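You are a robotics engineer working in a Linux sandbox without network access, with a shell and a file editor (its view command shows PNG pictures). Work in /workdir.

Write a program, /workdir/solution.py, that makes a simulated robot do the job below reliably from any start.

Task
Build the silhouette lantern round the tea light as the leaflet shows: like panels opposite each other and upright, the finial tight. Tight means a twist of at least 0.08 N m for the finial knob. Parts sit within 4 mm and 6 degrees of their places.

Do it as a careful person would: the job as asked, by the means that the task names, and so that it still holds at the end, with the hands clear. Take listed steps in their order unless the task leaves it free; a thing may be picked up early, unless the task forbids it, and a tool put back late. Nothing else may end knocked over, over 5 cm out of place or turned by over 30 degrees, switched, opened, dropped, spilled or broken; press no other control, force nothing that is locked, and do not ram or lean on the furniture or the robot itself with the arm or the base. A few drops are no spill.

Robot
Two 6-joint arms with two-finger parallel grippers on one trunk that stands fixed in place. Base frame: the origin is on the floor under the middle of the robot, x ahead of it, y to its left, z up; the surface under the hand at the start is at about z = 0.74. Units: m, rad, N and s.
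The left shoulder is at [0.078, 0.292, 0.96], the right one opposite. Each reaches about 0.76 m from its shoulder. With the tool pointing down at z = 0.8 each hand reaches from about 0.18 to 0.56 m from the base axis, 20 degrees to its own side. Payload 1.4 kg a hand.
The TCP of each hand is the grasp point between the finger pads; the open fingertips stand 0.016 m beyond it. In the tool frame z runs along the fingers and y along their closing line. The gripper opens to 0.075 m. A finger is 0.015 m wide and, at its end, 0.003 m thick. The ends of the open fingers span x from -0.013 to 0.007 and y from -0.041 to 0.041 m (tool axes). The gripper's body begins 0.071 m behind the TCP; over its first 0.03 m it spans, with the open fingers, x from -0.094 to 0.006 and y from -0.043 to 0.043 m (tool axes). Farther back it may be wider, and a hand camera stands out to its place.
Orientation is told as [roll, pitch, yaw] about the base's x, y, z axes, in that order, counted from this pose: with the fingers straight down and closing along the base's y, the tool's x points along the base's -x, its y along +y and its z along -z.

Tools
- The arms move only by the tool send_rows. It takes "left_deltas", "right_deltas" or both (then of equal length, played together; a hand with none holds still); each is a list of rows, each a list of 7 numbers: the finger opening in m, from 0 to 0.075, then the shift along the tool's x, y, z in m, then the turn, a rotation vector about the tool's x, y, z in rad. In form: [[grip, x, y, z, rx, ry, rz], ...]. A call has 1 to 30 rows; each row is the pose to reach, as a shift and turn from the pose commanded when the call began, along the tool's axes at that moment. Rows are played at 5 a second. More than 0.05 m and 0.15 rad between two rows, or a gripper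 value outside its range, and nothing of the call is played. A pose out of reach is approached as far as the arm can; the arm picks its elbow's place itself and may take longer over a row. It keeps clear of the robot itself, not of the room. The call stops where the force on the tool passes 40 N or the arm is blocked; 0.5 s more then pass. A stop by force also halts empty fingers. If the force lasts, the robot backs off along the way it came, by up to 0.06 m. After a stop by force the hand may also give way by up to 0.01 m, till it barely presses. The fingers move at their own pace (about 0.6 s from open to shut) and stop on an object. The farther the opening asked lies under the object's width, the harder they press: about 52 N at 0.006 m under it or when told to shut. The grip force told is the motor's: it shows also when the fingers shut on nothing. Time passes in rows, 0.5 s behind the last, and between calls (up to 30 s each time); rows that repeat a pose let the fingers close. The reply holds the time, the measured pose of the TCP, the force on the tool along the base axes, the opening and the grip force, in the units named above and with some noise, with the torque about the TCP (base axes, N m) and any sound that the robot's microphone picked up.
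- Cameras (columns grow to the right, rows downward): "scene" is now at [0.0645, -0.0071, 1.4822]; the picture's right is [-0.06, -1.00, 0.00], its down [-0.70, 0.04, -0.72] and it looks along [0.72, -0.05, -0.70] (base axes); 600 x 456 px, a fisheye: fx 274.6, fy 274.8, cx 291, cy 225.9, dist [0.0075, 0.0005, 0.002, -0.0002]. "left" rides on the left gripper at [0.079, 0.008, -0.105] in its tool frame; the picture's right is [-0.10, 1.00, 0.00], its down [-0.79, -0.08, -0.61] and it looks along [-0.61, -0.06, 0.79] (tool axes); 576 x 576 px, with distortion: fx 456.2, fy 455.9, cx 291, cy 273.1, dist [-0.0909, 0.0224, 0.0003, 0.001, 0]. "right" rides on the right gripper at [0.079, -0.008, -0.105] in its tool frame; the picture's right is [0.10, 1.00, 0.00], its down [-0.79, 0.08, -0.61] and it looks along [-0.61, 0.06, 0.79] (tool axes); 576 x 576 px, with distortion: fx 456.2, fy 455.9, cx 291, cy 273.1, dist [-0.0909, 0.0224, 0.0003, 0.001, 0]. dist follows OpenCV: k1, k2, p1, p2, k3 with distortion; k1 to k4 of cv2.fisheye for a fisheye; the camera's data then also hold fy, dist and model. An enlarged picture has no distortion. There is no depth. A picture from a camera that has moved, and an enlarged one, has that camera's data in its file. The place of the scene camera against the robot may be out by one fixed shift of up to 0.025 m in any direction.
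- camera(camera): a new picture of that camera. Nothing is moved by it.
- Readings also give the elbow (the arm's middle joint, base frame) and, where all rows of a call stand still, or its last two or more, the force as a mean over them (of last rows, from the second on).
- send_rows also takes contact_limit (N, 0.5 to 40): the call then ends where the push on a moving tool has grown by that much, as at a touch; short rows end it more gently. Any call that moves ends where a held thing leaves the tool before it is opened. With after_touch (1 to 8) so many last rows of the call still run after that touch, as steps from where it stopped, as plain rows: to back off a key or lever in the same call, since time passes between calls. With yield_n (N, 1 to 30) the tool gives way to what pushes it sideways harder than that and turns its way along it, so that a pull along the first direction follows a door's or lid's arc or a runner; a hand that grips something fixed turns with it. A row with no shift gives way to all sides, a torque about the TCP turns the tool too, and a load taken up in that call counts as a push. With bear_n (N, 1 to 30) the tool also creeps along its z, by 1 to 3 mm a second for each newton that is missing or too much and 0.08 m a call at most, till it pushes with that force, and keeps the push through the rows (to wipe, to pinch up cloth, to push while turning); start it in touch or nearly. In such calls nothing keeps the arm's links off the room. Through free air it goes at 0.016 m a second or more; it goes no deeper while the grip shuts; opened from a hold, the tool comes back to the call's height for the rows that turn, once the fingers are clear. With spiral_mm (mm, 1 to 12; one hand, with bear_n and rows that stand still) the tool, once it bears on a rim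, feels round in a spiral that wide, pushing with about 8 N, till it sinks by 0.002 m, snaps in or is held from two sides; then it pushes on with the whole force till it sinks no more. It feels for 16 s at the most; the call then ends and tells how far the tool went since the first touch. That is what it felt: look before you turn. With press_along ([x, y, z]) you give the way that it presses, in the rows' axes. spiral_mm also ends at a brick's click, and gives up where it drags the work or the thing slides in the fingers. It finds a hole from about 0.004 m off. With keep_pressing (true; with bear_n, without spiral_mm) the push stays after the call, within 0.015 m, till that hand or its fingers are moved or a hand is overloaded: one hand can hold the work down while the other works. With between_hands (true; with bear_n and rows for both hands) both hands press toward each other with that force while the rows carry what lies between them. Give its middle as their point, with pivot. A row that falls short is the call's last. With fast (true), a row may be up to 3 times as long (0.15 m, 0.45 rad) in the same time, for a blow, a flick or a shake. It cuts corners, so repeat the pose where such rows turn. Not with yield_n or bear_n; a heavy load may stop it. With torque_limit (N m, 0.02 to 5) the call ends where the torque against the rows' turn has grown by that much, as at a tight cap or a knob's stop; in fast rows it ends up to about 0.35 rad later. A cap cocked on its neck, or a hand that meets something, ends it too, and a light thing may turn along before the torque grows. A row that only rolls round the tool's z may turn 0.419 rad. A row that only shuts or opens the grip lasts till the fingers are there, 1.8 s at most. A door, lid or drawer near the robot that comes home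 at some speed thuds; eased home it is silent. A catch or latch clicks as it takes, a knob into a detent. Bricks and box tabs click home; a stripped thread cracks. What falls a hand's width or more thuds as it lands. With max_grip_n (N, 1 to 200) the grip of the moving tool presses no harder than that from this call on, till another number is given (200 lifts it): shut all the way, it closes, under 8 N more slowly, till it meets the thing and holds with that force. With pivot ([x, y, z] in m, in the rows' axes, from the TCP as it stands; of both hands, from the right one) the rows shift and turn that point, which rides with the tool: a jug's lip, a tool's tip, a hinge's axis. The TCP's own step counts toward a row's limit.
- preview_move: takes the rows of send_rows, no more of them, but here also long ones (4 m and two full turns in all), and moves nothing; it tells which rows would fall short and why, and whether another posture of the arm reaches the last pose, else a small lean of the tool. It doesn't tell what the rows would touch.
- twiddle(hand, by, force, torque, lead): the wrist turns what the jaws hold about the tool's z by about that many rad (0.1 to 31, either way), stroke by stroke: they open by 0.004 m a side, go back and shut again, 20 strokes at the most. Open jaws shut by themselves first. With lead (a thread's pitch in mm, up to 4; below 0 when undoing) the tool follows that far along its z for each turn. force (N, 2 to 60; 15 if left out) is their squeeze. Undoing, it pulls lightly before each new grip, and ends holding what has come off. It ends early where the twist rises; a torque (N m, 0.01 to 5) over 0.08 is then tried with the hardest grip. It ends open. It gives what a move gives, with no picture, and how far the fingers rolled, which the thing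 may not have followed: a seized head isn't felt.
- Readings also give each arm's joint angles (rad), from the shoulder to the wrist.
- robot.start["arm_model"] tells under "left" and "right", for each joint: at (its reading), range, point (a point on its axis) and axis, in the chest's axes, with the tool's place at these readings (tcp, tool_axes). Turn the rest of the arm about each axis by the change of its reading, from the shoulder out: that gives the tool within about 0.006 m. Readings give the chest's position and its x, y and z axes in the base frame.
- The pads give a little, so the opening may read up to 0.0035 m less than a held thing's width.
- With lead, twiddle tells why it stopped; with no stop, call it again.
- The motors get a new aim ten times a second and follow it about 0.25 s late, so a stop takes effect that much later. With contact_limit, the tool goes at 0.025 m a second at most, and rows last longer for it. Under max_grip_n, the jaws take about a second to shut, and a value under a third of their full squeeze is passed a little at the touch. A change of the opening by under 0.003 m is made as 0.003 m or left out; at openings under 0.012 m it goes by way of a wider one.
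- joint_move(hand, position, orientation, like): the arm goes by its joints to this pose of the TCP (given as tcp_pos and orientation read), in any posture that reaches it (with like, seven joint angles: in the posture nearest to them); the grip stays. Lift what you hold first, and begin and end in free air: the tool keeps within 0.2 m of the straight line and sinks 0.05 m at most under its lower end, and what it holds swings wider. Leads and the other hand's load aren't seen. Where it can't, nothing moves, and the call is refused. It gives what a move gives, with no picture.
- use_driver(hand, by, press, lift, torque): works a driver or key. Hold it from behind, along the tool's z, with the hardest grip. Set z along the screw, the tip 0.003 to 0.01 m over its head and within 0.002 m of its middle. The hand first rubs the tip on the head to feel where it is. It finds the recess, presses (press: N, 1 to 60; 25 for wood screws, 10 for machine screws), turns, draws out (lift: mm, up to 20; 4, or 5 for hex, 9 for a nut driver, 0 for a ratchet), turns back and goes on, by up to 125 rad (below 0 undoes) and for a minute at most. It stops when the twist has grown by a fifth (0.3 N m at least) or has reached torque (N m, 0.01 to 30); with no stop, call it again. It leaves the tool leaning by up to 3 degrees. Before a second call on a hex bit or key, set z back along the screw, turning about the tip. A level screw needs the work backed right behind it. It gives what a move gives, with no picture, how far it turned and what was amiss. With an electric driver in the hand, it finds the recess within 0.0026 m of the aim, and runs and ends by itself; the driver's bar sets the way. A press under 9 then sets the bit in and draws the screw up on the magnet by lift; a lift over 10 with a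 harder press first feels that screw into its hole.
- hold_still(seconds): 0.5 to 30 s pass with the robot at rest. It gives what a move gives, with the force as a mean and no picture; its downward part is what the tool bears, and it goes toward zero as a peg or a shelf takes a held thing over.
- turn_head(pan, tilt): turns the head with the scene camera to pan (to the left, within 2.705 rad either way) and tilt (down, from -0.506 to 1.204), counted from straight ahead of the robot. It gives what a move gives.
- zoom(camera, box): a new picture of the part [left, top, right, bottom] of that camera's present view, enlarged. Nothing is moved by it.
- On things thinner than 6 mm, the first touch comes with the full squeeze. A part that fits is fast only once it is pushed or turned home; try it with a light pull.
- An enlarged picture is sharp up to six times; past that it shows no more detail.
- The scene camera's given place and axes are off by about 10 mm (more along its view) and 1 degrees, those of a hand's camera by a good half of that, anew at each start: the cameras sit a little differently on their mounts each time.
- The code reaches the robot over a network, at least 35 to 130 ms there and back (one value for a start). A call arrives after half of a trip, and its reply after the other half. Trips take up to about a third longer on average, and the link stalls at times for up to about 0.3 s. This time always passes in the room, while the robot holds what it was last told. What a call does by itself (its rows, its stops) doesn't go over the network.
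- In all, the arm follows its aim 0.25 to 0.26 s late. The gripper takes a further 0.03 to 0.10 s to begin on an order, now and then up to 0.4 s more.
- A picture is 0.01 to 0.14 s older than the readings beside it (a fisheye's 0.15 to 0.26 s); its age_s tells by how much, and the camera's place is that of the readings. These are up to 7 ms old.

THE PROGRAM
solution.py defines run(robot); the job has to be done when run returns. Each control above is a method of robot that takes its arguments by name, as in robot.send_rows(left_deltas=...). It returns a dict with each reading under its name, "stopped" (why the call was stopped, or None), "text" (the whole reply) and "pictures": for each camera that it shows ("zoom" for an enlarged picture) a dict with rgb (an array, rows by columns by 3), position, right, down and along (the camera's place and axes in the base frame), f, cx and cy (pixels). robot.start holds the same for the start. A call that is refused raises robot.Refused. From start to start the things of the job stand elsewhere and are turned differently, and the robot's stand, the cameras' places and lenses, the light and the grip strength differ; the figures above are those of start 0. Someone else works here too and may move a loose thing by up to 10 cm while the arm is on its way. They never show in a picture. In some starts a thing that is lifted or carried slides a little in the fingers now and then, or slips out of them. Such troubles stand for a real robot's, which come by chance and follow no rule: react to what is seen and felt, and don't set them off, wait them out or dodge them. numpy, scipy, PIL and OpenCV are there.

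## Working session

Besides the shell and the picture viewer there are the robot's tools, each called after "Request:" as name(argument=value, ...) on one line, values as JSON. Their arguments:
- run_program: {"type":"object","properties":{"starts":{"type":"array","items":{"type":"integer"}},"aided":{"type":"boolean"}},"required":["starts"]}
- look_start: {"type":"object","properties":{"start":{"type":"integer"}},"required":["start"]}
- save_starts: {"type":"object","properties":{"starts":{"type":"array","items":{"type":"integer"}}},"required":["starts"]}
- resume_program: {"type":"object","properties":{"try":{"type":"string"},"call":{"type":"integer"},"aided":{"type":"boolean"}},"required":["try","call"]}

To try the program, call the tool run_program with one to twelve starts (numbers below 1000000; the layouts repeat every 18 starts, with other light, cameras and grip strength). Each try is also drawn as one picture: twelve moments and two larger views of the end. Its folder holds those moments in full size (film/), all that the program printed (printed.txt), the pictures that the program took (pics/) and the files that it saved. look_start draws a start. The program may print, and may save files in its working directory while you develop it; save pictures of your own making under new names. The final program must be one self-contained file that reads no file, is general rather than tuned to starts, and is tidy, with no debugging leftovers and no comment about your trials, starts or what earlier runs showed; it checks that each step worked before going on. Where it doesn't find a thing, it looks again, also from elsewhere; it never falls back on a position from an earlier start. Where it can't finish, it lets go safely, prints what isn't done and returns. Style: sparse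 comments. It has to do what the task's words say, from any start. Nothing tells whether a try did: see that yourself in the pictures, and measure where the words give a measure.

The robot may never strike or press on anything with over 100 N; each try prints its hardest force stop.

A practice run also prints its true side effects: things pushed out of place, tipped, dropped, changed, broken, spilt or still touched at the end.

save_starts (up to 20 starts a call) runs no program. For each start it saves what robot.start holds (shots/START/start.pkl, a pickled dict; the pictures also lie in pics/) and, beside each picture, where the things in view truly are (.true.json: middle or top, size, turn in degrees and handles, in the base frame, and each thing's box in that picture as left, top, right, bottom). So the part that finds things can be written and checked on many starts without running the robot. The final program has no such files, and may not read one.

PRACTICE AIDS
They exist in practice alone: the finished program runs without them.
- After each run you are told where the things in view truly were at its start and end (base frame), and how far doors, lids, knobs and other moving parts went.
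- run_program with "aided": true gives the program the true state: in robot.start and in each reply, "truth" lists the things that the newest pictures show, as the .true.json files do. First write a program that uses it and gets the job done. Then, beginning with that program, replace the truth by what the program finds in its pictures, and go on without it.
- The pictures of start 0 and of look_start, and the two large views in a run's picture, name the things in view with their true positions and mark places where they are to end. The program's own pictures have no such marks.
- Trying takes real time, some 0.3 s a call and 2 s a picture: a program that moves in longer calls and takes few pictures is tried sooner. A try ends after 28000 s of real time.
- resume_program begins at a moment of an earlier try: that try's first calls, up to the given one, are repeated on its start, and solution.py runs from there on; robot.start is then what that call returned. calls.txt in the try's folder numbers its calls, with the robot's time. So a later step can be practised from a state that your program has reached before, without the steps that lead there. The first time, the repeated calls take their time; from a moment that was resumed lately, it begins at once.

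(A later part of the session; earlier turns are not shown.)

```bash
cd /workdir && cat src/c_vision.py && cat dev/t26.py
```

```text
# ---------------------------------------------------------------- model fitting in pictures

class View:
    def __init__(self, picture, eye=None):
        self.rgb, self.f = picture["rgb"], picture["f"]
        self.centre = np.array([picture["cx"], picture["cy"]])
        self.size = np.array(self.rgb.shape[1::-1])
        self.eye = eye or Frame(told_pose(picture))
        self.soft = self.smoothed(0.9)
        self.grain = float(np.median(np.abs(self.soft[:, 2:] - self.soft[:, :-2])))
        self.slopes = {}

    def smoothed(self, blur):
        return ndi.gaussian_filter(np.sqrt(self.rgb.astype(np.float32) + 4), (blur, blur, 0))

    def pixels(self, world):
        P = apply(inv(self.eye.world()), world)
        return P[..., :2] / np.maximum(P[..., 2:], 1e-3) * self.f + self.centre

    def rays(self, uv):
        uv = (np.asarray(uv, float) - self.centre) / self.f
        return unit(np.concatenate([uv, np.ones_like(uv[..., :1])], -1)) @ self.eye.world()[:3, :3].T

    def holds(self, uv, margin=5):
        return ((uv > margin) & (uv < self.size - 1 - margin)).all(-1)

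    def colours(self, uv):
        at = [uv[..., 1], uv[..., 0]]
        return np.stack([ndi.map_coordinates(self.soft[..., k], at, order=1, mode="nearest") for k in range(3)], -1)

    def slope(self, blur):
        if blur not in self.slopes:
            slopes = np.gradient(self.smoothed(blur) * 2.5 * blur, axis=(1, 0))
            self.slopes[blur] = np.stack([s.astype(np.float16) for s in slopes], -1)
        return self.slopes[blur]

    @cached_property
    def masks(self):
        r, g, b = np.moveaxis(self.soft ** 2, -1, 0)
        red, blue = r / g, b / g
        green = (red < 0.86) & (g > 24)
        level = np.median(g[green]) if green.mean() > 0.02 else 0.6 * np.median(g)
        plain, warm = (np.abs(red - 1.03) < 0.16) & (blue > 0.75), (red > 0.8) & (blue < 0.4)
        black = np.maximum(r, g) < 0.4 * level
        return {"green": green, "grey": plain & (g > 0.5 * level), "white": plain & (g > 1.3 * level), "black": black,
                "paper": plain & (g > 1.6 * level), "lit": ~black, "warm": warm, "copper": red > 1.6, "rosy": red > 1.3,
                "brass": warm & (np.abs(red - 1.32) < 0.3), "dull": ~green & (red < 1.5) & (np.maximum(r, g) < level)}


def told_pose(picture):
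    u, _, vt = np.linalg.svd(np.array([picture["right"], picture["down"], picture["along"]]).T)
    return pose(picture["position"], u @ vt)


def ray_hits(origin, points, body, swell):
    """For rays from origin (0) through points (1): where each first enters the body, else inf."""
    back = inv(body.world())
    start = apply(back, origin)
    ways = apply(back, points) - start
    first = np.full(len(points), np.inf)
    for planes in body.shape.planes:
        height = planes[:, :3] @ start + planes[:, 3] - swell
        if (height < 0).all():
            continue
        rate = ways @ planes[:, :3].T
        t = -height / np.where(np.abs(rate) < 1e-12, 1e-12, rate)
        enter = np.where(rate < 0, t, 0).max(1)
        leave = np.where(rate >= 0, t, np.inf).min(1)
        first = np.where(enter < leave, np.minimum(first, enter), first)
    return first


def visible_edges(view, body, others):
    T, origin = body.world(), view.eye.world()[:3, 3]
    E = body.edges
    towards = unit(apply(inv(T), origin) - E[:, :3])
    E = E[((E[:, 6:9] * towards).sum(1) > 0) & ((E[:, 12:15] * towards).sum(1) <= 0)]
    E = E[view.holds(view.pixels(apply(T, E[:, :3])))]
    points = apply(T, E[:, :3])
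    keep = ray_hits(origin, points, body, -0.15 * MM) > 0.999
    for other in others:
        if other is not body:
            hit = ray_hits(origin, points, other, 0)
            keep &= np.isinf(hit) if body.shape.black and other.shape.black else hit > 0.997
    return E[keep]


def projected(view, T, E):
    points = apply(T, E[:, :3])
    uv = view.pixels(points)
    along = unit(view.pixels(points + 1e-5 * E[:, 3:6] @ T[:3, :3].T) - uv)
    normal = np.c_[-along[:, 1], along[:, 0]]
    outward = view.pixels(points + 1e-5 * E[:, 9:12] @ T[:3, :3].T) - uv
    return uv, normal * np.where((normal * outward).sum(1) < 0, -1, 1)[:, None]


def contrast(change, tint):
    return np.where(tint.any(-1), (change * tint).sum(-1), np.linalg.norm(change, axis=-1))


def edge_score(view, uv, normal, tint, blur):
    """How well edges with these normals show at uv (any leading axes), from 0 to 1."""
    at = np.clip(np.rint(uv).astype(int), 0, view.size - 1)
    slope = view.slope(blur)[at[..., 1], at[..., 0]].astype(np.float32)
    across = contrast((slope * normal[..., None, :]).sum(-1), tint)
    along = np.linalg.norm(slope[..., 0] * normal[..., 1:] - slope[..., 1] * normal[..., :1], axis=-1)
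    across = np.maximum(across - along, 0)
    return across / (across + 0.8) * view.holds(uv, 0)


def best_shift(view, uv, normal, tint, reach):
    shift, pick = np.zeros(2), slice(None, None, 1 + len(uv) // 160)
    while reach > 2:
        step = max(1, int(np.ceil(reach / 18)))
        line = np.arange(-np.ceil(reach / step), np.ceil(reach / step) + 1) * step
        moves, blur = np.stack(np.meshgrid(line, line), -1).reshape(-1, 2), 1 + (step > 1) + (step > 3)
        score = edge_score(view, uv[pick] + shift + moves[:, None], normal[pick], tint[pick], blur)
        shift = shift + moves[np.argmax(score.mean(1) * (1 - 0.15 * (moves ** 2).sum(1) / reach ** 2))]
        reach = 1.5 * step
    return shift


def placed_edge_score(view, P, along, out, tint, blur):
    """The same for samples of edges that are given in the camera's axes."""
    xy = P[..., :2] / np.maximum(P[..., 2:], 1e-3)
    normal = unit(along[..., :2] - xy * along[..., 2:])[..., ::-1] * [-1, 1]
    normal *= np.sign((normal * (out[..., :2] - xy * out[..., 2:])).sum(-1, keepdims=True))
    return edge_score(view, xy * view.f + view.centre, normal, tint, blur)


def pose_scores(view, E, poses, blur):
    """The mean score of a body's visible edges at each of many like poses."""
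    E, scores = E[::1 + len(E) // 150], []
    for T in np.array_split(inv(view.eye.world()) @ poses, 1 + len(poses) // 1500):
        P, along, out = (E[:, k:k + 3] @ T[:, :3, :3].transpose(0, 2, 1) for k in (0, 3, 9))
        scores.append(placed_edge_score(view, P + T[:, None, :3, 3], along, out, E[:, 15:], blur).mean(1))
    return np.concatenate(scores)


def outline_scores(view, E, poses, blur):
    """The mean score of those edges that face the camera, at each of many poses that may be quite unlike."""
    T = inv(view.eye.world()) @ poses
    origins = np.linalg.inv(T)[:, :3, 3]
    face, behind = (origins @ N.T - (E[:, :3] * N).sum(1) for N in (E[:, 6:9], E[:, 12:15]))
    i, k = np.nonzero((face > 0) & (behind <= 0))
    P, along, out = (np.einsum("nij,nj->ni", T[i, :3, :3], E[k, c:c + 3]) for c in (0, 3, 9))
    scores = placed_edge_score(view, P + T[i, :3, 3], along, out, E[k, 15:], blur)
    return np.bincount(i, scores, len(T)) / (np.bincount(i, minlength=len(T)) + 8)


def grid(*lines):
    """Poses for all combinations of shifts along x, y, z and turns about them."""
    x = np.stack(np.meshgrid(*lines, indexing="ij"), -1).reshape(-1, 6)
    poses = np.tile(np.eye(4), (len(x), 1, 1))
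    poses[:, :3, 3], poses[:, :3, :3] = x[:, :3], Rotation.from_rotvec(x[:, 3:]).as_matrix()
    return poses


def span(reach, step):
    return np.arange(-round(reach / step), round(reach / step) + 1) * step


def seek(views, body, bodies, poses, soft=0.6):
    """The one of these poses in the world at which the body's edges show best, and its score."""
    total, count = np.zeros(len(poses)), 1e-9
    for view in views:
        E = visible_edges(view, body, bodies)
        if len(E) > 8:
            scale = view.f / np.linalg.norm(body.world()[:3, 3] - view.eye.world()[:3, 3])
            total += len(E) * pose_scores(view, E, poses, int(np.clip(soft * MM * scale + 0.5, 1, 3)))
            count += len(E)
    return poses[total.argmax()], total.max() / count


def find_edges(view, uv, normal, tint, reach):
    s = np.arange(-np.ceil(reach) - 1.5, np.ceil(reach) + 1.6, 0.5)
    along = np.c_[-normal[:, 1], normal[:, 0]][:, None]
    line = uv[:, None] + s[:, None] * normal[:, None]
    profile = sum(view.colours(line + k * along) for k in (-2.2, 0, 2.2)) / 3
    rise, s = contrast(profile[:, 4:] - profile[:, :-4], tint[:, None]), s[2:-2]
    a, b, c = rise[:, :-2], rise[:, 1:-1], rise[:, 2:]
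    merit = np.where((b >= a) & (b >= c), b * np.exp(-0.5 * (s[1:-1] / reach) ** 2), -1)
    rows, i = np.arange(len(uv)), merit.argmax(1)
    a, b, c = a[rows, i], b[rows, i], c[rows, i]
    offset = s[1:-1][i] + 0.25 * (a - c) / np.minimum(a - 2 * b + c, -1e-6)
    floor = 0.06 + 3 * view.grain
    weight = np.clip(b / floor - 1, 0, 1) * (merit[rows, i] > 0)
    return uv + np.clip(offset, s[0], s[-1])[:, None] * normal, weight


def fit(views, bodies, reach, pairs, stages=(1.0, 0.7, 0.45, 0.3, 0.3)):
    """Moves the free frames of the views and bodies till the bodies' edges lie on those of the
    pictures. reach (m) is how far a body may appear from where it is expected. Each body's
    support becomes the share of its visible edges that was found."""
    free = []
    for frame in [f for start in [v.eye for v in views] + bodies for f in start.chain()]:
        if frame.spread is not None and frame not in free:
            free.append(frame)
    priors = [f.T for f in free]
    matches = []
    for stage, width in enumerate(stages):
        matches = []
        for view, body in pairs:
            E = visible_edges(view, body, bodies)
            if len(E) < 4:
                continue
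            T = body.world()
            scale = view.f / np.linalg.norm(apply(T, E[:, :3].mean(0)) - view.eye.world()[:3, 3])
            uv, normal = projected(view, T, E)
            if stage < 2:
                uv = uv + best_shift(view, uv, normal, E[:, 15:], reach * scale / (1 + 3 * stage))
            leash = max(1.5, width * (1.2 * MM + 0.15 * reach * (stage < 2)) * scale + 0.6)
            found, weight = find_edges(view, uv, normal, E[:, 15:], leash)
            matches.append((view, body, E, found, normal, weight, leash, 0.4 + 0.12 * MM * scale))
        for _ in range(4):
            adjust(free, priors, matches)
    for body in bodies:
        body.shares = {}
    for view, body, E, found, normal, weight, _, noise in matches:
        miss = ((view.pixels(apply(body.world(), E[:, :3])) - found) * normal).sum(1)
        body.shares[view] = (((np.abs(miss) < 1.5 * noise) & (weight > 0.3)).sum(), len(E))
    for body in bodies:
        hits, total = np.sum([(0, 4), *body.shares.values()], 0)
        body.support = hits / total
    return matches


def adjust(free, priors, matches):
    if not free:
        return
    spread = np.concatenate([f.spread for f in free])
    H = np.diag(spread ** -2)
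    g = np.concatenate([twist_of(inv(T) @ f.T) for T, f in zip(priors, free)]) / spread ** 2
    for view, body, E, found, normal, weight, leash, noise in matches:
        points, eye = apply(body.world(), E[:, :3]), view.eye.world()
        P = apply(inv(eye), points)
        miss = ((P[:, :2] / P[:, 2:] * view.f + view.centre - found) * normal).sum(1)
        pull = np.c_[normal, -(normal * P[:, :2]).sum(1) / P[:, 2]] * view.f / P[:, 2:] @ eye[:3, :3].T
        J = np.zeros((len(E), len(spread)))
        for sign, start in ((1, body), (-1, view.eye)):
            for frame in start.chain():
                if frame in free:
                    F, k = frame.world(), 6 * free.index(frame)
                    J[:, k:k + 6] += sign * np.c_[pull @ F[:3, :3], np.cross(points - F[:3, 3], pull) @ F[:3, :3]]
        w = weight / (1 + (miss / (0.3 * leash)) ** 2) / noise ** 2
        H += J.T @ (J * w[:, None])
        g += J.T @ (w * miss)
    step = -np.linalg.solve(H, g)
    for k, frame in enumerate(free):
        frame.T = frame.T @ twist(step[6 * k:6 * k + 6])
from dev.off import *
import re, multiprocessing as mp
np.set_printoptions(precision=2,suppress=True,linewidth=200)
BASES={0:(.372,.03),9:(.372,.03),17:(.372,.03),1:(.422,.03),2:(.472,.03),6:(.472,.03),3:(.372,.08),5:(.372,.08),4:(.372,-.07),15:(.372,-.07),7:(.422,-.12),8:(.372,-.02),14:(.372,-.02),10:(.472,-.07),12:(.472,-.07),11:(.422,-.07),13:(.422,-.02),16:(.472,-.02)}
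def first(d):
    try: log=pickle.load(open(d+'/log.pkl','rb'))['log']
    except Exception: return None
    ps=sorted(glob.glob(d+'/pano*.png'),key=lambda f:int(re.findall(r'pano(\d+)',f)[0]))
    if not ps or int(re.findall(r'pano(\d+)',ps[0])[0])>14: return None
    rgb=np.array(Image.open(ps[0]).convert('RGB'))
    lens=[e[2]['pictures']['scene'] for e in log if e[0]=='camera' and 'scene' in e[2]['pictures']][0]
    P=apply(inv(told_pose(lens)),box((150,720),(-540,540),(750,))); low=(P[:,:2]/P[:,2:]).min(0)
    return dict(lens,rgb=rgb,f=1250.,cx=-low[0]*1250,cy=-low[1]*1250)
def runs(): return list({re.findall(r'start(\d+)',d)[0]:d for d in sorted(glob.glob('/workdir/runs/*')) if glob.glob(d+'/pano1[0-4].png')}.values())
def one(d):
    p=first(d)
    if p is None: return None
    view=View(p); board=find_board(view,0.015); c=view.soft**2
    def col(P):
        x=np.median(view.colours(view.pixels(P))**2,0); return [x[0]/x[1],x[2]/x[1],x[1]]
    g=np.median(c[view.masks['green']],0)
    return int(re.findall(r'start(\d+)',d)[0]),[g[0]/g[1],g[2]/g[1],g[1]],col(apply(board,box((30,),(-40,-35,35,40),(26,)))),col(apply(board,box((-165,-170),range(-300,300,20),(-9,))+[.34,0,0]*np.array([0,0,0]))),col(apply(board,box(range(-100,100,10),(-390,390),(-9,))))
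if __name__=='__main__':
    with mp.Pool(2) as P: R=[r for r in P.map(one,runs()) if r]
    pickle.dump(R,open('/tmp/cols.pkl','wb')); A=np.array([[r[0],*r[1],*r[2],*r[4]] for r in R]); print(len(A),'start | board r b g | base r b g | table r b g')
    print(np.percentile(A[:,1:],[0,5,50,95,100],axis=0)); print(A[np.argsort(A[:,4])][[0,1,2,3,-3,-2,-1]])
    for k in (0,1,2): print('base/board',np.percentile(A[:,4+k]/A[:,1+k],[0,5,50,95,100]),'table/board',np.percentile(A[:,7+k]/A[:,1+k],[0,5,50,95,100]))
```

```bash
cd /workdir && grep -n "masks\|\.soft\|colours(" src/*.py && cat src/f_room.py src/h_survey.py
```

```text
src/c_vision.py:11:        self.soft = self.smoothed(0.9)
src/c_vision.py:12:        self.grain = float(np.median(np.abs(self.soft[:, 2:] - self.soft[:, :-2])))
src/c_vision.py:29:    def colours(self, uv):
src/c_vision.py:31:        return np.stack([ndi.map_coordinates(self.soft[..., k], at, order=1, mode="nearest") for k in range(3)], -1)
src/c_vision.py:40:    def masks(self):
src/c_vision.py:41:        r, g, b = np.moveaxis(self.soft ** 2, -1, 0)
src/c_vision.py:181:    profile = sum(view.colours(line + k * along) for k in (-2.2, 0, 2.2)) / 3
src/h_survey.py:40:    rim, told = rim_of(view.masks["green"])[::8], view.eye.T
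src/h_survey.py:64:    white = view.masks["white"].copy()
src/h_survey.py:102:def likely_poses(view, masks, looks, rest, area, count=10):
src/h_survey.py:111:            share = share * colour_share(view, masks[look[0]], look, points)
src/h_survey.py:132:    share = colour_share(view, view.masks[look[0]], look, points[shown]) if shown.mean() > 0.25 else 0
src/h_survey.py:140:    masks = {name: np.where(explained, 0.2 + 0.1 * mask, mask) for name, mask in view.masks.items()}
src/h_survey.py:144:        for spot in likely_poses(view, masks, LOOKS[body.shape], rest, area):
src/h_survey.py:164:            blue = view.colours(view.pixels(apply(panel.world(), shown)))[:, 2]
src/h_tumble.py:7:    tall, shown = [b for b in known if b.shape not in (BASE, RACK, HOLDER)], view.masks[FALLEN[shape][0]]
src/h_tumble.py:10:        shown = shown & (view.masks["black"] | ~plinth)
src/h_tumble.py:23:    masks, apart = [colour_odds(view, shape, known) for view in views], np.cross(unit(ways[0]), unit(ways[-1])) / 2
src/h_tumble.py:32:        for view, mask, way, side in zip(views, masks, ways, (1, -1)):
src/h_tumble.py:86:            tones = view.colours(view.pixels(points)).mean(-1)


# ---------------------------------------------------------------- keeping clear

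def placed(shape, T):
    R = T[:3, :3]
    return [(apply(T, points), np.c_[planes[:, :3] @ R.T, planes[:, 3] - planes[:, :3] @ R.T @ T[:3, 3]])
            for points, planes in zip(shape.pieces, shape.planes)]


@lru_cache(None)
def beam(length):
    return Shape([box((-34, length + 34), (-36, 36), (-34, 34))])


def limbs(arm, q):
    """Upper arm, forearm and the two parts of the wrist."""
    _, axes, points = arm.links(q + arm.errors[:6])
    points, pieces = points + arm.errors[6:9], []
    wrist = points[4] + axes[4] * ((points[5] - points[4]) @ axes[4])
    for a, b in ((points[1], points[2]), (points[2], points[3]), (points[3], wrist), (wrist, points[4])):
        x = unit(b - a)
        pieces += placed(beam(round(np.linalg.norm(b - a) / MM)), pose(a, np.c_[x, axes[1], np.cross(x, axes[1])]))
    return pieces


def berth(arm, q, gripper):
    """The room left before the robot itself stops the gripper, short of its trunk and of the arm's shoulder."""
    P = apply(arm.forward(q), np.vstack(gripper.pieces))
    trunk = np.hypot(*np.maximum(P - TRUNK.pieces[0].max(0), 0).T[::2])
    return min(trunk.min() - 0.045, np.hypot(*(P[:32] - arm.points[0]).T[:2]).min() - 0.09)


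def off_the_board(T, opening):
    """Whether all of a gripper at this pose but its fingertips keeps off the board."""
    P = np.vstack(gripper_shape(round(opening / MM)).pieces)
    return apply(T, P[P[:, 2] < -0.02])[:, 2].min() > BOARD_TOP + 3 * MM


class Room:
    """What one arm has to keep clear of. The other arm counts as somewhat thicker than it is drawn here."""

    def __init__(self, arm, bodies, other=None):
        self.arm, self.known = arm, {}
        self.pieces = [p for b in bodies if arm.hand not in b.chain() for p in placed(b.shape, b.world())]
        self.swell = np.zeros(len(self.pieces))
        if other:
            self.add_arm(other, other.q)

    def add_arm(self, other, q):
        T = other.tool(q)
        pieces = placed(other.hand.shape, T) + limbs(other, q)
        pieces += placed(other.load.shape, T @ other.load.T) if other.load else []
        self.pieces, self.swell = self.pieces + pieces, np.r_[self.swell, np.full(len(pieces), 0.03)]

    @cached_property
    def bounds(self):
        return np.array([p.min(0) for p, _ in self.pieces]), np.array([p.max(0) for p, _ in self.pieces])

    def distance(self, pieces, enough=0.05):
        least, (low, high) = enough, self.bounds
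        for points, planes in pieces:
            apart = np.maximum(low - points.max(0), points.min(0) - high).max(1)
            for k in np.flatnonzero(apart - self.swell < least):
                corners, faces = self.pieces[k]
                least = min(least, max(apart[k], ((points @ faces[:, :3].T).min(0) + faces[:, 3]).max(),
                                       ((corners @ planes[:, :3].T).min(0) + planes[:, 3]).max()) - self.swell[k])
        return least

    def clearance(self, q, opening=None):
        """The least distance of the arm from the rest: as it is, or without a load at this opening."""
        arm, T = self.arm, self.arm.tool(q)
        shape = arm.hand.shape if opening is None else gripper_shape(round(opening / MM))
        pieces = placed(shape, T) + limbs(arm, q)
        if arm.load and opening is None:
            pieces += placed(arm.load.shape, T @ arm.load.T)
        return min(self.distance(pieces), berth(arm, q, shape))

    def trouble(self, T, opening):
        """How awkward a pose of the hand is; inf where it can't be taken."""
        key = (T.round(4) + 0.0).tobytes(), opening
            q = self.arm.joints(T, margin=0.04)
            clearance = -1 if q is None else self.clearance(q, opening)
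            self.known[key] = np.inf if clearance < 1.5 * MM else (
                3 * max(0, 1 - clearance / 0.012) ** 2 + 3 * max(0, 1 - self.arm.leeway(q) / 0.25) ** 2
                + 10 * max(0, 0.95 - q[2]) ** 2)

    def troubles(self, poses, opening):
        total = 0
        for T in poses:
            total += self.trouble(T, opening) if total < np.inf else 0
        return total

    def steps(self, a, b):
        n = int(np.abs((b - a) * [0.5, 0.5, 0.4, 0.3, 0.3, 0.15]).max() / 0.014) + 1
        return np.linspace(a, b, n + 1)[1:]

    def route(self, start, goal, margin=0.025):
        """Joint positions to pass on a clear way, or None."""
        arm = self.arm
        ends = [(arm.tool(q), self.clearance(q)) for q in (start, goal)]

        def clear(a, b):
            for q in self.steps(a, b)[::-1]:
                T = arm.tool(q)
                need = min(c - MM + 0.2 * np.linalg.norm(gap(T, E) * LEVER) for E, c in ends)
                if self.clearance(q) < min(need, margin):
                    return False
            return True

        if clear(start, goal):
            return [goal]
        rng, nodes = np.random.default_rng(1), [start, goal]
        for k in range(40):
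            T = ends[k % 2][0] if k < 16 else arm.tool(start + rng.random() * (goal - start))
            size = 0.3 + k / 30
            back = unit((arm.points[0] - T[:3, 3]) * [1, 1, 0])
            shift = EZ * rng.uniform(0.04, 0.16) + back * rng.uniform(0, 0.08) + rng.normal(size=3) * 0.03
            q = arm.joints(nudged(T, np.r_[shift, np.cross(EZ, back) * rng.uniform(0, 0.3)] * size))
            if q is not None and self.clearance(q) > margin:
                nodes.append(q)
        cost = np.array([[np.linalg.norm((a - b) * [1, 1, 1, 0.6, 0.6, 0.3]) + 0.15 for a in nodes] for b in nodes])
        tried = set()
        while True:
            total, before = dijkstra(cost, indices=0, return_predecessors=True)
            if np.isinf(total[1]):
                return None
            way = [1]
            while way[0]:
                way.insert(0, before[way[0]])
            for a, b in zip(way, way[1:]):
                if (a, b) not in tried and not clear(nodes[a], nodes[b]):
                    cost[a, b] = cost[b, a] = 0
                    break
                tried.add((a, b))
            else:
                return [nodes[k] for k in way[1:]]


# ---------------------------------------------------------------- finding the kit with the scene camera

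def panorama(robot, f=1250.0):
    """One sharp pinhole picture of the work area, put together from enlarged parts."""
    lens = robot.camera(camera="scene")["pictures"]["scene"]
    eye = told_pose(lens)
    P = apply(inv(eye), box((150, 720), (-540, 540), (750,)))
    low, high = (P[:, :2] / P[:, 2:]).min(0), (P[:, :2] / P[:, 2:]).max(0)
    rgb = np.zeros((*((high - low) * f).astype(int)[::-1], 3), np.uint8)
    for rows in np.array_split(np.arange(rgb.shape[0]), 2):
        for columns in np.array_split(np.arange(rgb.shape[1]), 4):
            xy = np.stack(np.meshgrid(columns, rows), -1) / f + low
            rim = xy[::len(rows) // 2 - 1, ::len(columns) // 2 - 1].reshape(-1, 2)
            corners = framing(lens, eye, apply(eye, np.c_[rim, np.ones(len(rim))]), 0.008)
            tile = robot.zoom(camera="scene", box=corners)["pictures"]["zoom"]
            at = [xy[..., 1] * tile["f"] + tile["cy"], xy[..., 0] * tile["f"] + tile["cx"]]
            for k in range(3):
                rgb[rows[:, None], columns, k] = ndi.map_coordinates(tile["rgb"][..., k], at, order=1, mode="nearest")
    return dict(tile, rgb=rgb, f=f, cx=-low[0] * f, cy=-low[1] * f)


def rim_of(mask):
    """Pixels on the outline of the mask's largest patch."""
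    labels, count = ndi.label(ndi.binary_opening(mask, iterations=2))
    if count == 0:
        return np.zeros((0, 2))
    patch = ndi.binary_fill_holes(labels == 1 + np.bincount(labels.ravel())[1:].argmax())
    return np.argwhere(patch & ~ndi.binary_erosion(patch))[:, ::-1].astype(float)


def ground(view, uv, height):
    origin, rays = view.eye.world()[:3, 3], view.rays(uv)
    return origin + rays * (height - origin[2]) / rays[..., 2:]


def find_board(view, doubt):
    """The board's pose. The view's camera is set right, within this doubt (m, rad), so that the board lies level."""
    rim, told = rim_of(view.masks["green"])[::8], view.eye.T
    if len(rim) < 100:
        return None
    rim = rim[(np.c_[rim, np.ones(len(rim))] @ ConvexHull(rim).equations.T).max(1) > -6]
    spots = ground(view, rim, BOARD_TOP)
    axes = min((turn(a * EZ) for a in span(np.pi / 2, DEG)), key=lambda R: np.ptp(spots @ R[:, 0]))
    guess = pose(axes @ np.mean(np.percentile(spots @ axes, [2, 98], axis=0), 0), axes)

    def board(x):
        return guess @ pose([x[6], x[7], 0], turn(x[8] * EZ))

    def misses(x):
        view.eye.T = nudged(told, x[:6] * doubt)
        beyond = (np.abs(apply(inv(board(x)), ground(view, rim, BOARD_TOP))[:, :2]) - BOARD_HALF).max(1)
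        return np.r_[beyond / MM, x[:6]]

    x = np.zeros(9)
    for scale in (3, 1):
        x = least_squares(misses, x, loss="cauchy", f_scale=scale, x_scale=[1] * 6 + [0.01] * 3).x
    return board(x) if (np.abs(misses(x)) < 2).mean() > 0.7 else None


def find_leaflet(view, board):
    """The leaflet stands behind the board: a slab that leans back from its white front edge."""
    white = view.masks["white"].copy()
    uv = np.argwhere(white)
    P = apply(inv(board), ground(view, uv[:, ::-1], TABLE_TOP))
    white[tuple(uv[(P[:, 0] < BOARD_HALF[0]) | (np.abs(P[:, 1]) > BOARD_HALF[1] + 0.05)].T)] = False
    rim = ground(view, rim_of(ndi.binary_closing(white, iterations=3)), TABLE_TOP)
    if len(rim) < 300:
        return None
    hull = rim[ConvexHull(rim[:, :2]).vertices]
    a, b = max(zip(hull, np.roll(hull, -1, 0)), key=lambda edge: edge[0][1] - edge[1][1])
    R = turn(np.arctan2(b[0] - a[0], a[1] - b[1]) * EZ)
    along = (rim - a) @ R[:, 1]
    return Frame(pose(a + R[:, 1] * (along.min() + along.max()) / 2, R @ turn(15 * DEG * EY)), shape=LEAFLET)


def covered(view, bodies):
    mask = Image.new("1", tuple(view.size))
    for body in bodies:
        for piece in body.shape.pieces:
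            P = apply(body.world(), piece)
            uv = view.pixels(P[apply(inv(view.eye.world()), P)[:, 2] > 0.02])
            if len(uv) > 2:
                ImageDraw.Draw(mask).polygon([tuple(p) for p in uv[ConvexHull(uv, qhull_options="QJ").vertices]], 1)
    return np.array(mask)


def colour_share(view, mask, look, points):
    uv = view.pixels(points)
    at = np.clip(uv.astype(int), 0, view.size - 1)
    return np.minimum((mask[at[..., 1], at[..., 0]] * view.holds(uv, 0)).mean(-1) / look[2], 1)


def within(area, spots):
    """Which spots lie on or round the board, and before the leaflet."""
    on, behind = (apply(inv(T), spots) for T in area)
    near = (np.abs(on[..., :2]) < BOARD_HALF + 0.12).all(-1)
    return near & ((behind[..., 0] < -0.01) | (np.abs(behind[..., 1]) > 0.24))


def likely_poses(view, masks, looks, rest, area, count=10):
    """Where on and round the board the colours suit a thing that rests in this way."""
    xs, ys = (span(half + 0.11, 0.004) for half in BOARD_HALF)
    spots = apply(area[0], np.stack(np.meshgrid(xs, ys, [0], indexing="ij"), -1)[:, :, 0])
    yaws, shares, found = np.arange(0, max(rest.period, 1e-6), 3 * rest.step), [], []
    for yaw in yaws:
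        share = within(area, spots)
        for look in looks:
            points = spots[:, :, None] + apply(rest.T, look[1]) @ turn(yaw * EZ).T
            share = share * colour_share(view, masks[look[0]], look, points)
        shares.append(ndi.gaussian_filter(share, 0.7))
    shares = np.array(shares)
    while len(found) < count and shares.max() > 0.35:
        k, i, j = np.unravel_index(shares.argmax(), shares.shape)
        found.append(pose(spots[i, j], turn(yaws[k] * EZ)))
        shares[max(k - 1, 0):k + 2, np.linalg.norm(spots - spots[i, j], axis=-1) < 0.014] = 0
    return found


def in_sight(view, points, body, bodies):
    origin = view.eye.world()[:3, 3]
    free = [ray_hits(origin, points, b, 2 * MM) > 1 for b in bodies if body not in b.chain()]
    return np.all(free + [view.holds(view.pixels(points))], 0)


def likeness(view, body, bodies):
    """How well a body that has just been fitted shows in colours and edges, from 0 to 1."""
    look = LOOKS[body.shape][0]
    points = apply(body.world(), look[1])
    shown = in_sight(view, points, body, bodies)
    share = colour_share(view, view.masks[look[0]], look, points[shown]) if shown.mean() > 0.25 else 0
    hits, seen = body.shares.get(view, (0, 0))
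    return share ** 0.5 * (seek([view], body, bodies, body.world()[None], 1.2)[1] * seen + hits) / (2 * seen + 24)


def search(view, body, area, known):
    """Moves the body to where it shows best among the known bodies; says whether that is well enough."""
    explained, best = covered(view, [b for b in known if body not in b.chain()]), (0.43, body.T, False)
    masks = {name: np.where(explained, 0.2 + 0.1 * mask, mask) for name, mask in view.masks.items()}
    shifts = grid(span(0.009, 0.0015), span(0.009, 0.0015), [0], [0], [0], [0])
    for rest in RESTS[body.shape]:
        bodies = known + [body] + [Frame(np.eye(4), parent=body, shape=stand) for stand in [rest.stand] if stand]
        for spot in likely_poses(view, masks, LOOKS[body.shape], rest, area):
            trials = []
            for yaw in span(min(4 * rest.step, rest.period / 2), rest.step):
                body.T = spot @ pose(R=turn(yaw * EZ)) @ rest.T
                trials.append(seek([view], body, bodies, shifts @ body.T, 1.2))
            body.T, body.spread = max(trials, key=lambda t: t[1])[0], rest.spread * MM
            fit([view], bodies, 0.002, [(view, body)])
            body.spread = None
            best = max(best, (likeness(view, body, bodies), body.T, True), key=lambda t: t[0])
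    note("found", getattr(body, "name", "base"), best[0], best[1][:3, 3] * 1000)
    _, body.T, found = best
    return found


def figure_of(views, panel, bodies):
    """How well the better of the figures matches a panel's pattern of paper and metal, and its name."""
    cells, scores = box(range(-24, 25, 2), (0,), range(16, 78, 2)), dict.fromkeys(FIGURES, 0)
    for view in views:
        shown = cells[in_sight(view, apply(panel.world(), cells), panel, bodies)]
        if len(shown) > 100:
            blue = view.colours(view.pixels(apply(panel.world(), shown)))[:, 2]
            x, _, z = np.rint(np.abs(shown) / MM).astype(int).T
            for name, corners in FIGURES.items():
                paper = Image.new("L", (30, 86), 1)
                ImageDraw.Draw(paper).polygon(corners, 0)
                paper = np.array(paper)[z, x]
                scores[name] += ((paper - paper.mean()) * (blue - blue.mean())).sum() / (blue.std() + 0.01)
    return max((score, name) for name, score in scores.items())


class Surveyor(Bench):
    @property
    def area(self):
        return self.board.T, self.leaflet.T

    def parts(self, name):
        return [b for b in self.things if isinstance(b, Part) and b.name == name]

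    def overview(self):
        for arm in self.arms:
            self.travel(arm, arm.wide)
            arm.jump(arm.wide)
        return View(panorama(self.robot), self.head)

    def find_more(self, view, name):
        while len(self.parts(name)) < KINDS[name].count:
            part = Part(name, np.eye(4))
            if not search(view, part, self.area, self.known()):
                break
            part.figure = figure_of([view], part, self.known())[1] if name == "panel" else None
            self.things.append(part)

    def first_survey(self):
        """Sets up the world from the scene camera: the board, the leaflet, the base and the parts in their stands."""
        for arm in self.arms:
            arm.jump(arm.wide)
        self.base = Frame(np.eye(4), shape=BASE)
        for pan, tilt in ((0, 1.1), (0, 1.0), (0.25, 1.1), (-0.25, 1.1)):
            self.robot.turn_head(pan=pan, tilt=tilt)
            view = View(panorama(self.robot))
            board = find_board(view, 0.015)
            if board is not None:
                self.head, self.board, self.leaflet = view.eye, Frame(board, shape=BOARD), find_leaflet(view, board)
                if self.leaflet and search(view, self.base, self.area, self.known()):
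                    break
        else:
            raise Failed("the board, the leaflet or the base isn't to be seen")
        self.base.T = squared(self.base.T, np.eye(4), 4)
        self.things = [self.base, Frame(np.eye(4), parent=self.base, shape=HOLES), self.board, self.leaflet]
        note("base", twist_of(self.base.T) * 1000, "leaflet", gap(self.base.T, self.leaflet.T) * 1000)
        for name in ("roof", "post", "panel"):
            self.find_more(view, name)
        for panel in self.parts("panel"):
            holder = pose(panel.T[:3, 3], level_axes(panel.T))
            self.things.append(Frame(inv(board) @ holder, parent=self.board, shape=HOLDER))
        feet = np.array([post.T[:3, 3] for post in self.parts("post")])
        if len(feet) > 1:
            along = np.linalg.svd(feet - feet.mean(0))[2][0]
            rack = pose(feet.mean(0), turn(np.arctan2(-along[0], along[1]) * EZ))
            self.things.append(Frame(inv(board) @ rack, parent=self.board, shape=RACK))
        self.find_parts(view)

    def find_parts(self, view):
        for name in ("roof", "post", "panel", "tea light", "finial"):
            self.find_more(view, name)
        for post, rack in product(self.parts("post"), [b.world() for b in self.things if b.shape is RACK]):
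            if post.parent is None and abs(apply(inv(rack), post.T[:3, 3])[0]) < 0.006:
                post.T = pose(post.T[:3, 3], rack[:3, :3])

    def survey(self):
        """Finds the board, the base and the standing parts anew. Those that weren't there before are in doubt."""
        view, before = self.overview(), self.base.T
        board = find_board(view, 0)
        if board is not None and np.abs(gap(self.board.T, board) * [1, 1, 0, 0, 0, 0.25]).max() > 5 * MM:
            note("board moved", gap(self.board.T, board) * 1000)
            self.base.T, self.board.T = board @ inv(self.board.T) @ self.base.T, board
        old = [b for b in self.things if isinstance(b, Part) and not b.parent]
        self.things = [b for b in self.things if b not in old]
        search(view, self.base, self.area, [b for b in self.known() if b is not self.base])
        self.base.T = squared(self.base.T, before, 4)
        note("base moved", gap(before, self.base.T) * 1000)
        if np.abs(gap(before, self.base.T) * [1, 1, 0, 0, 0, 0.05]).max() < 2 * MM:
            self.base.T = before
        self.find_parts(view)
        for part in self.things:
            if isinstance(part, Part) and not part.parent:
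                part.doubtful = not any(p.name == part.name and p.stands and not p.doubtful
                                        and np.linalg.norm(gap(p.T, part.T)[:3]) < 0.008 for p in old)
```

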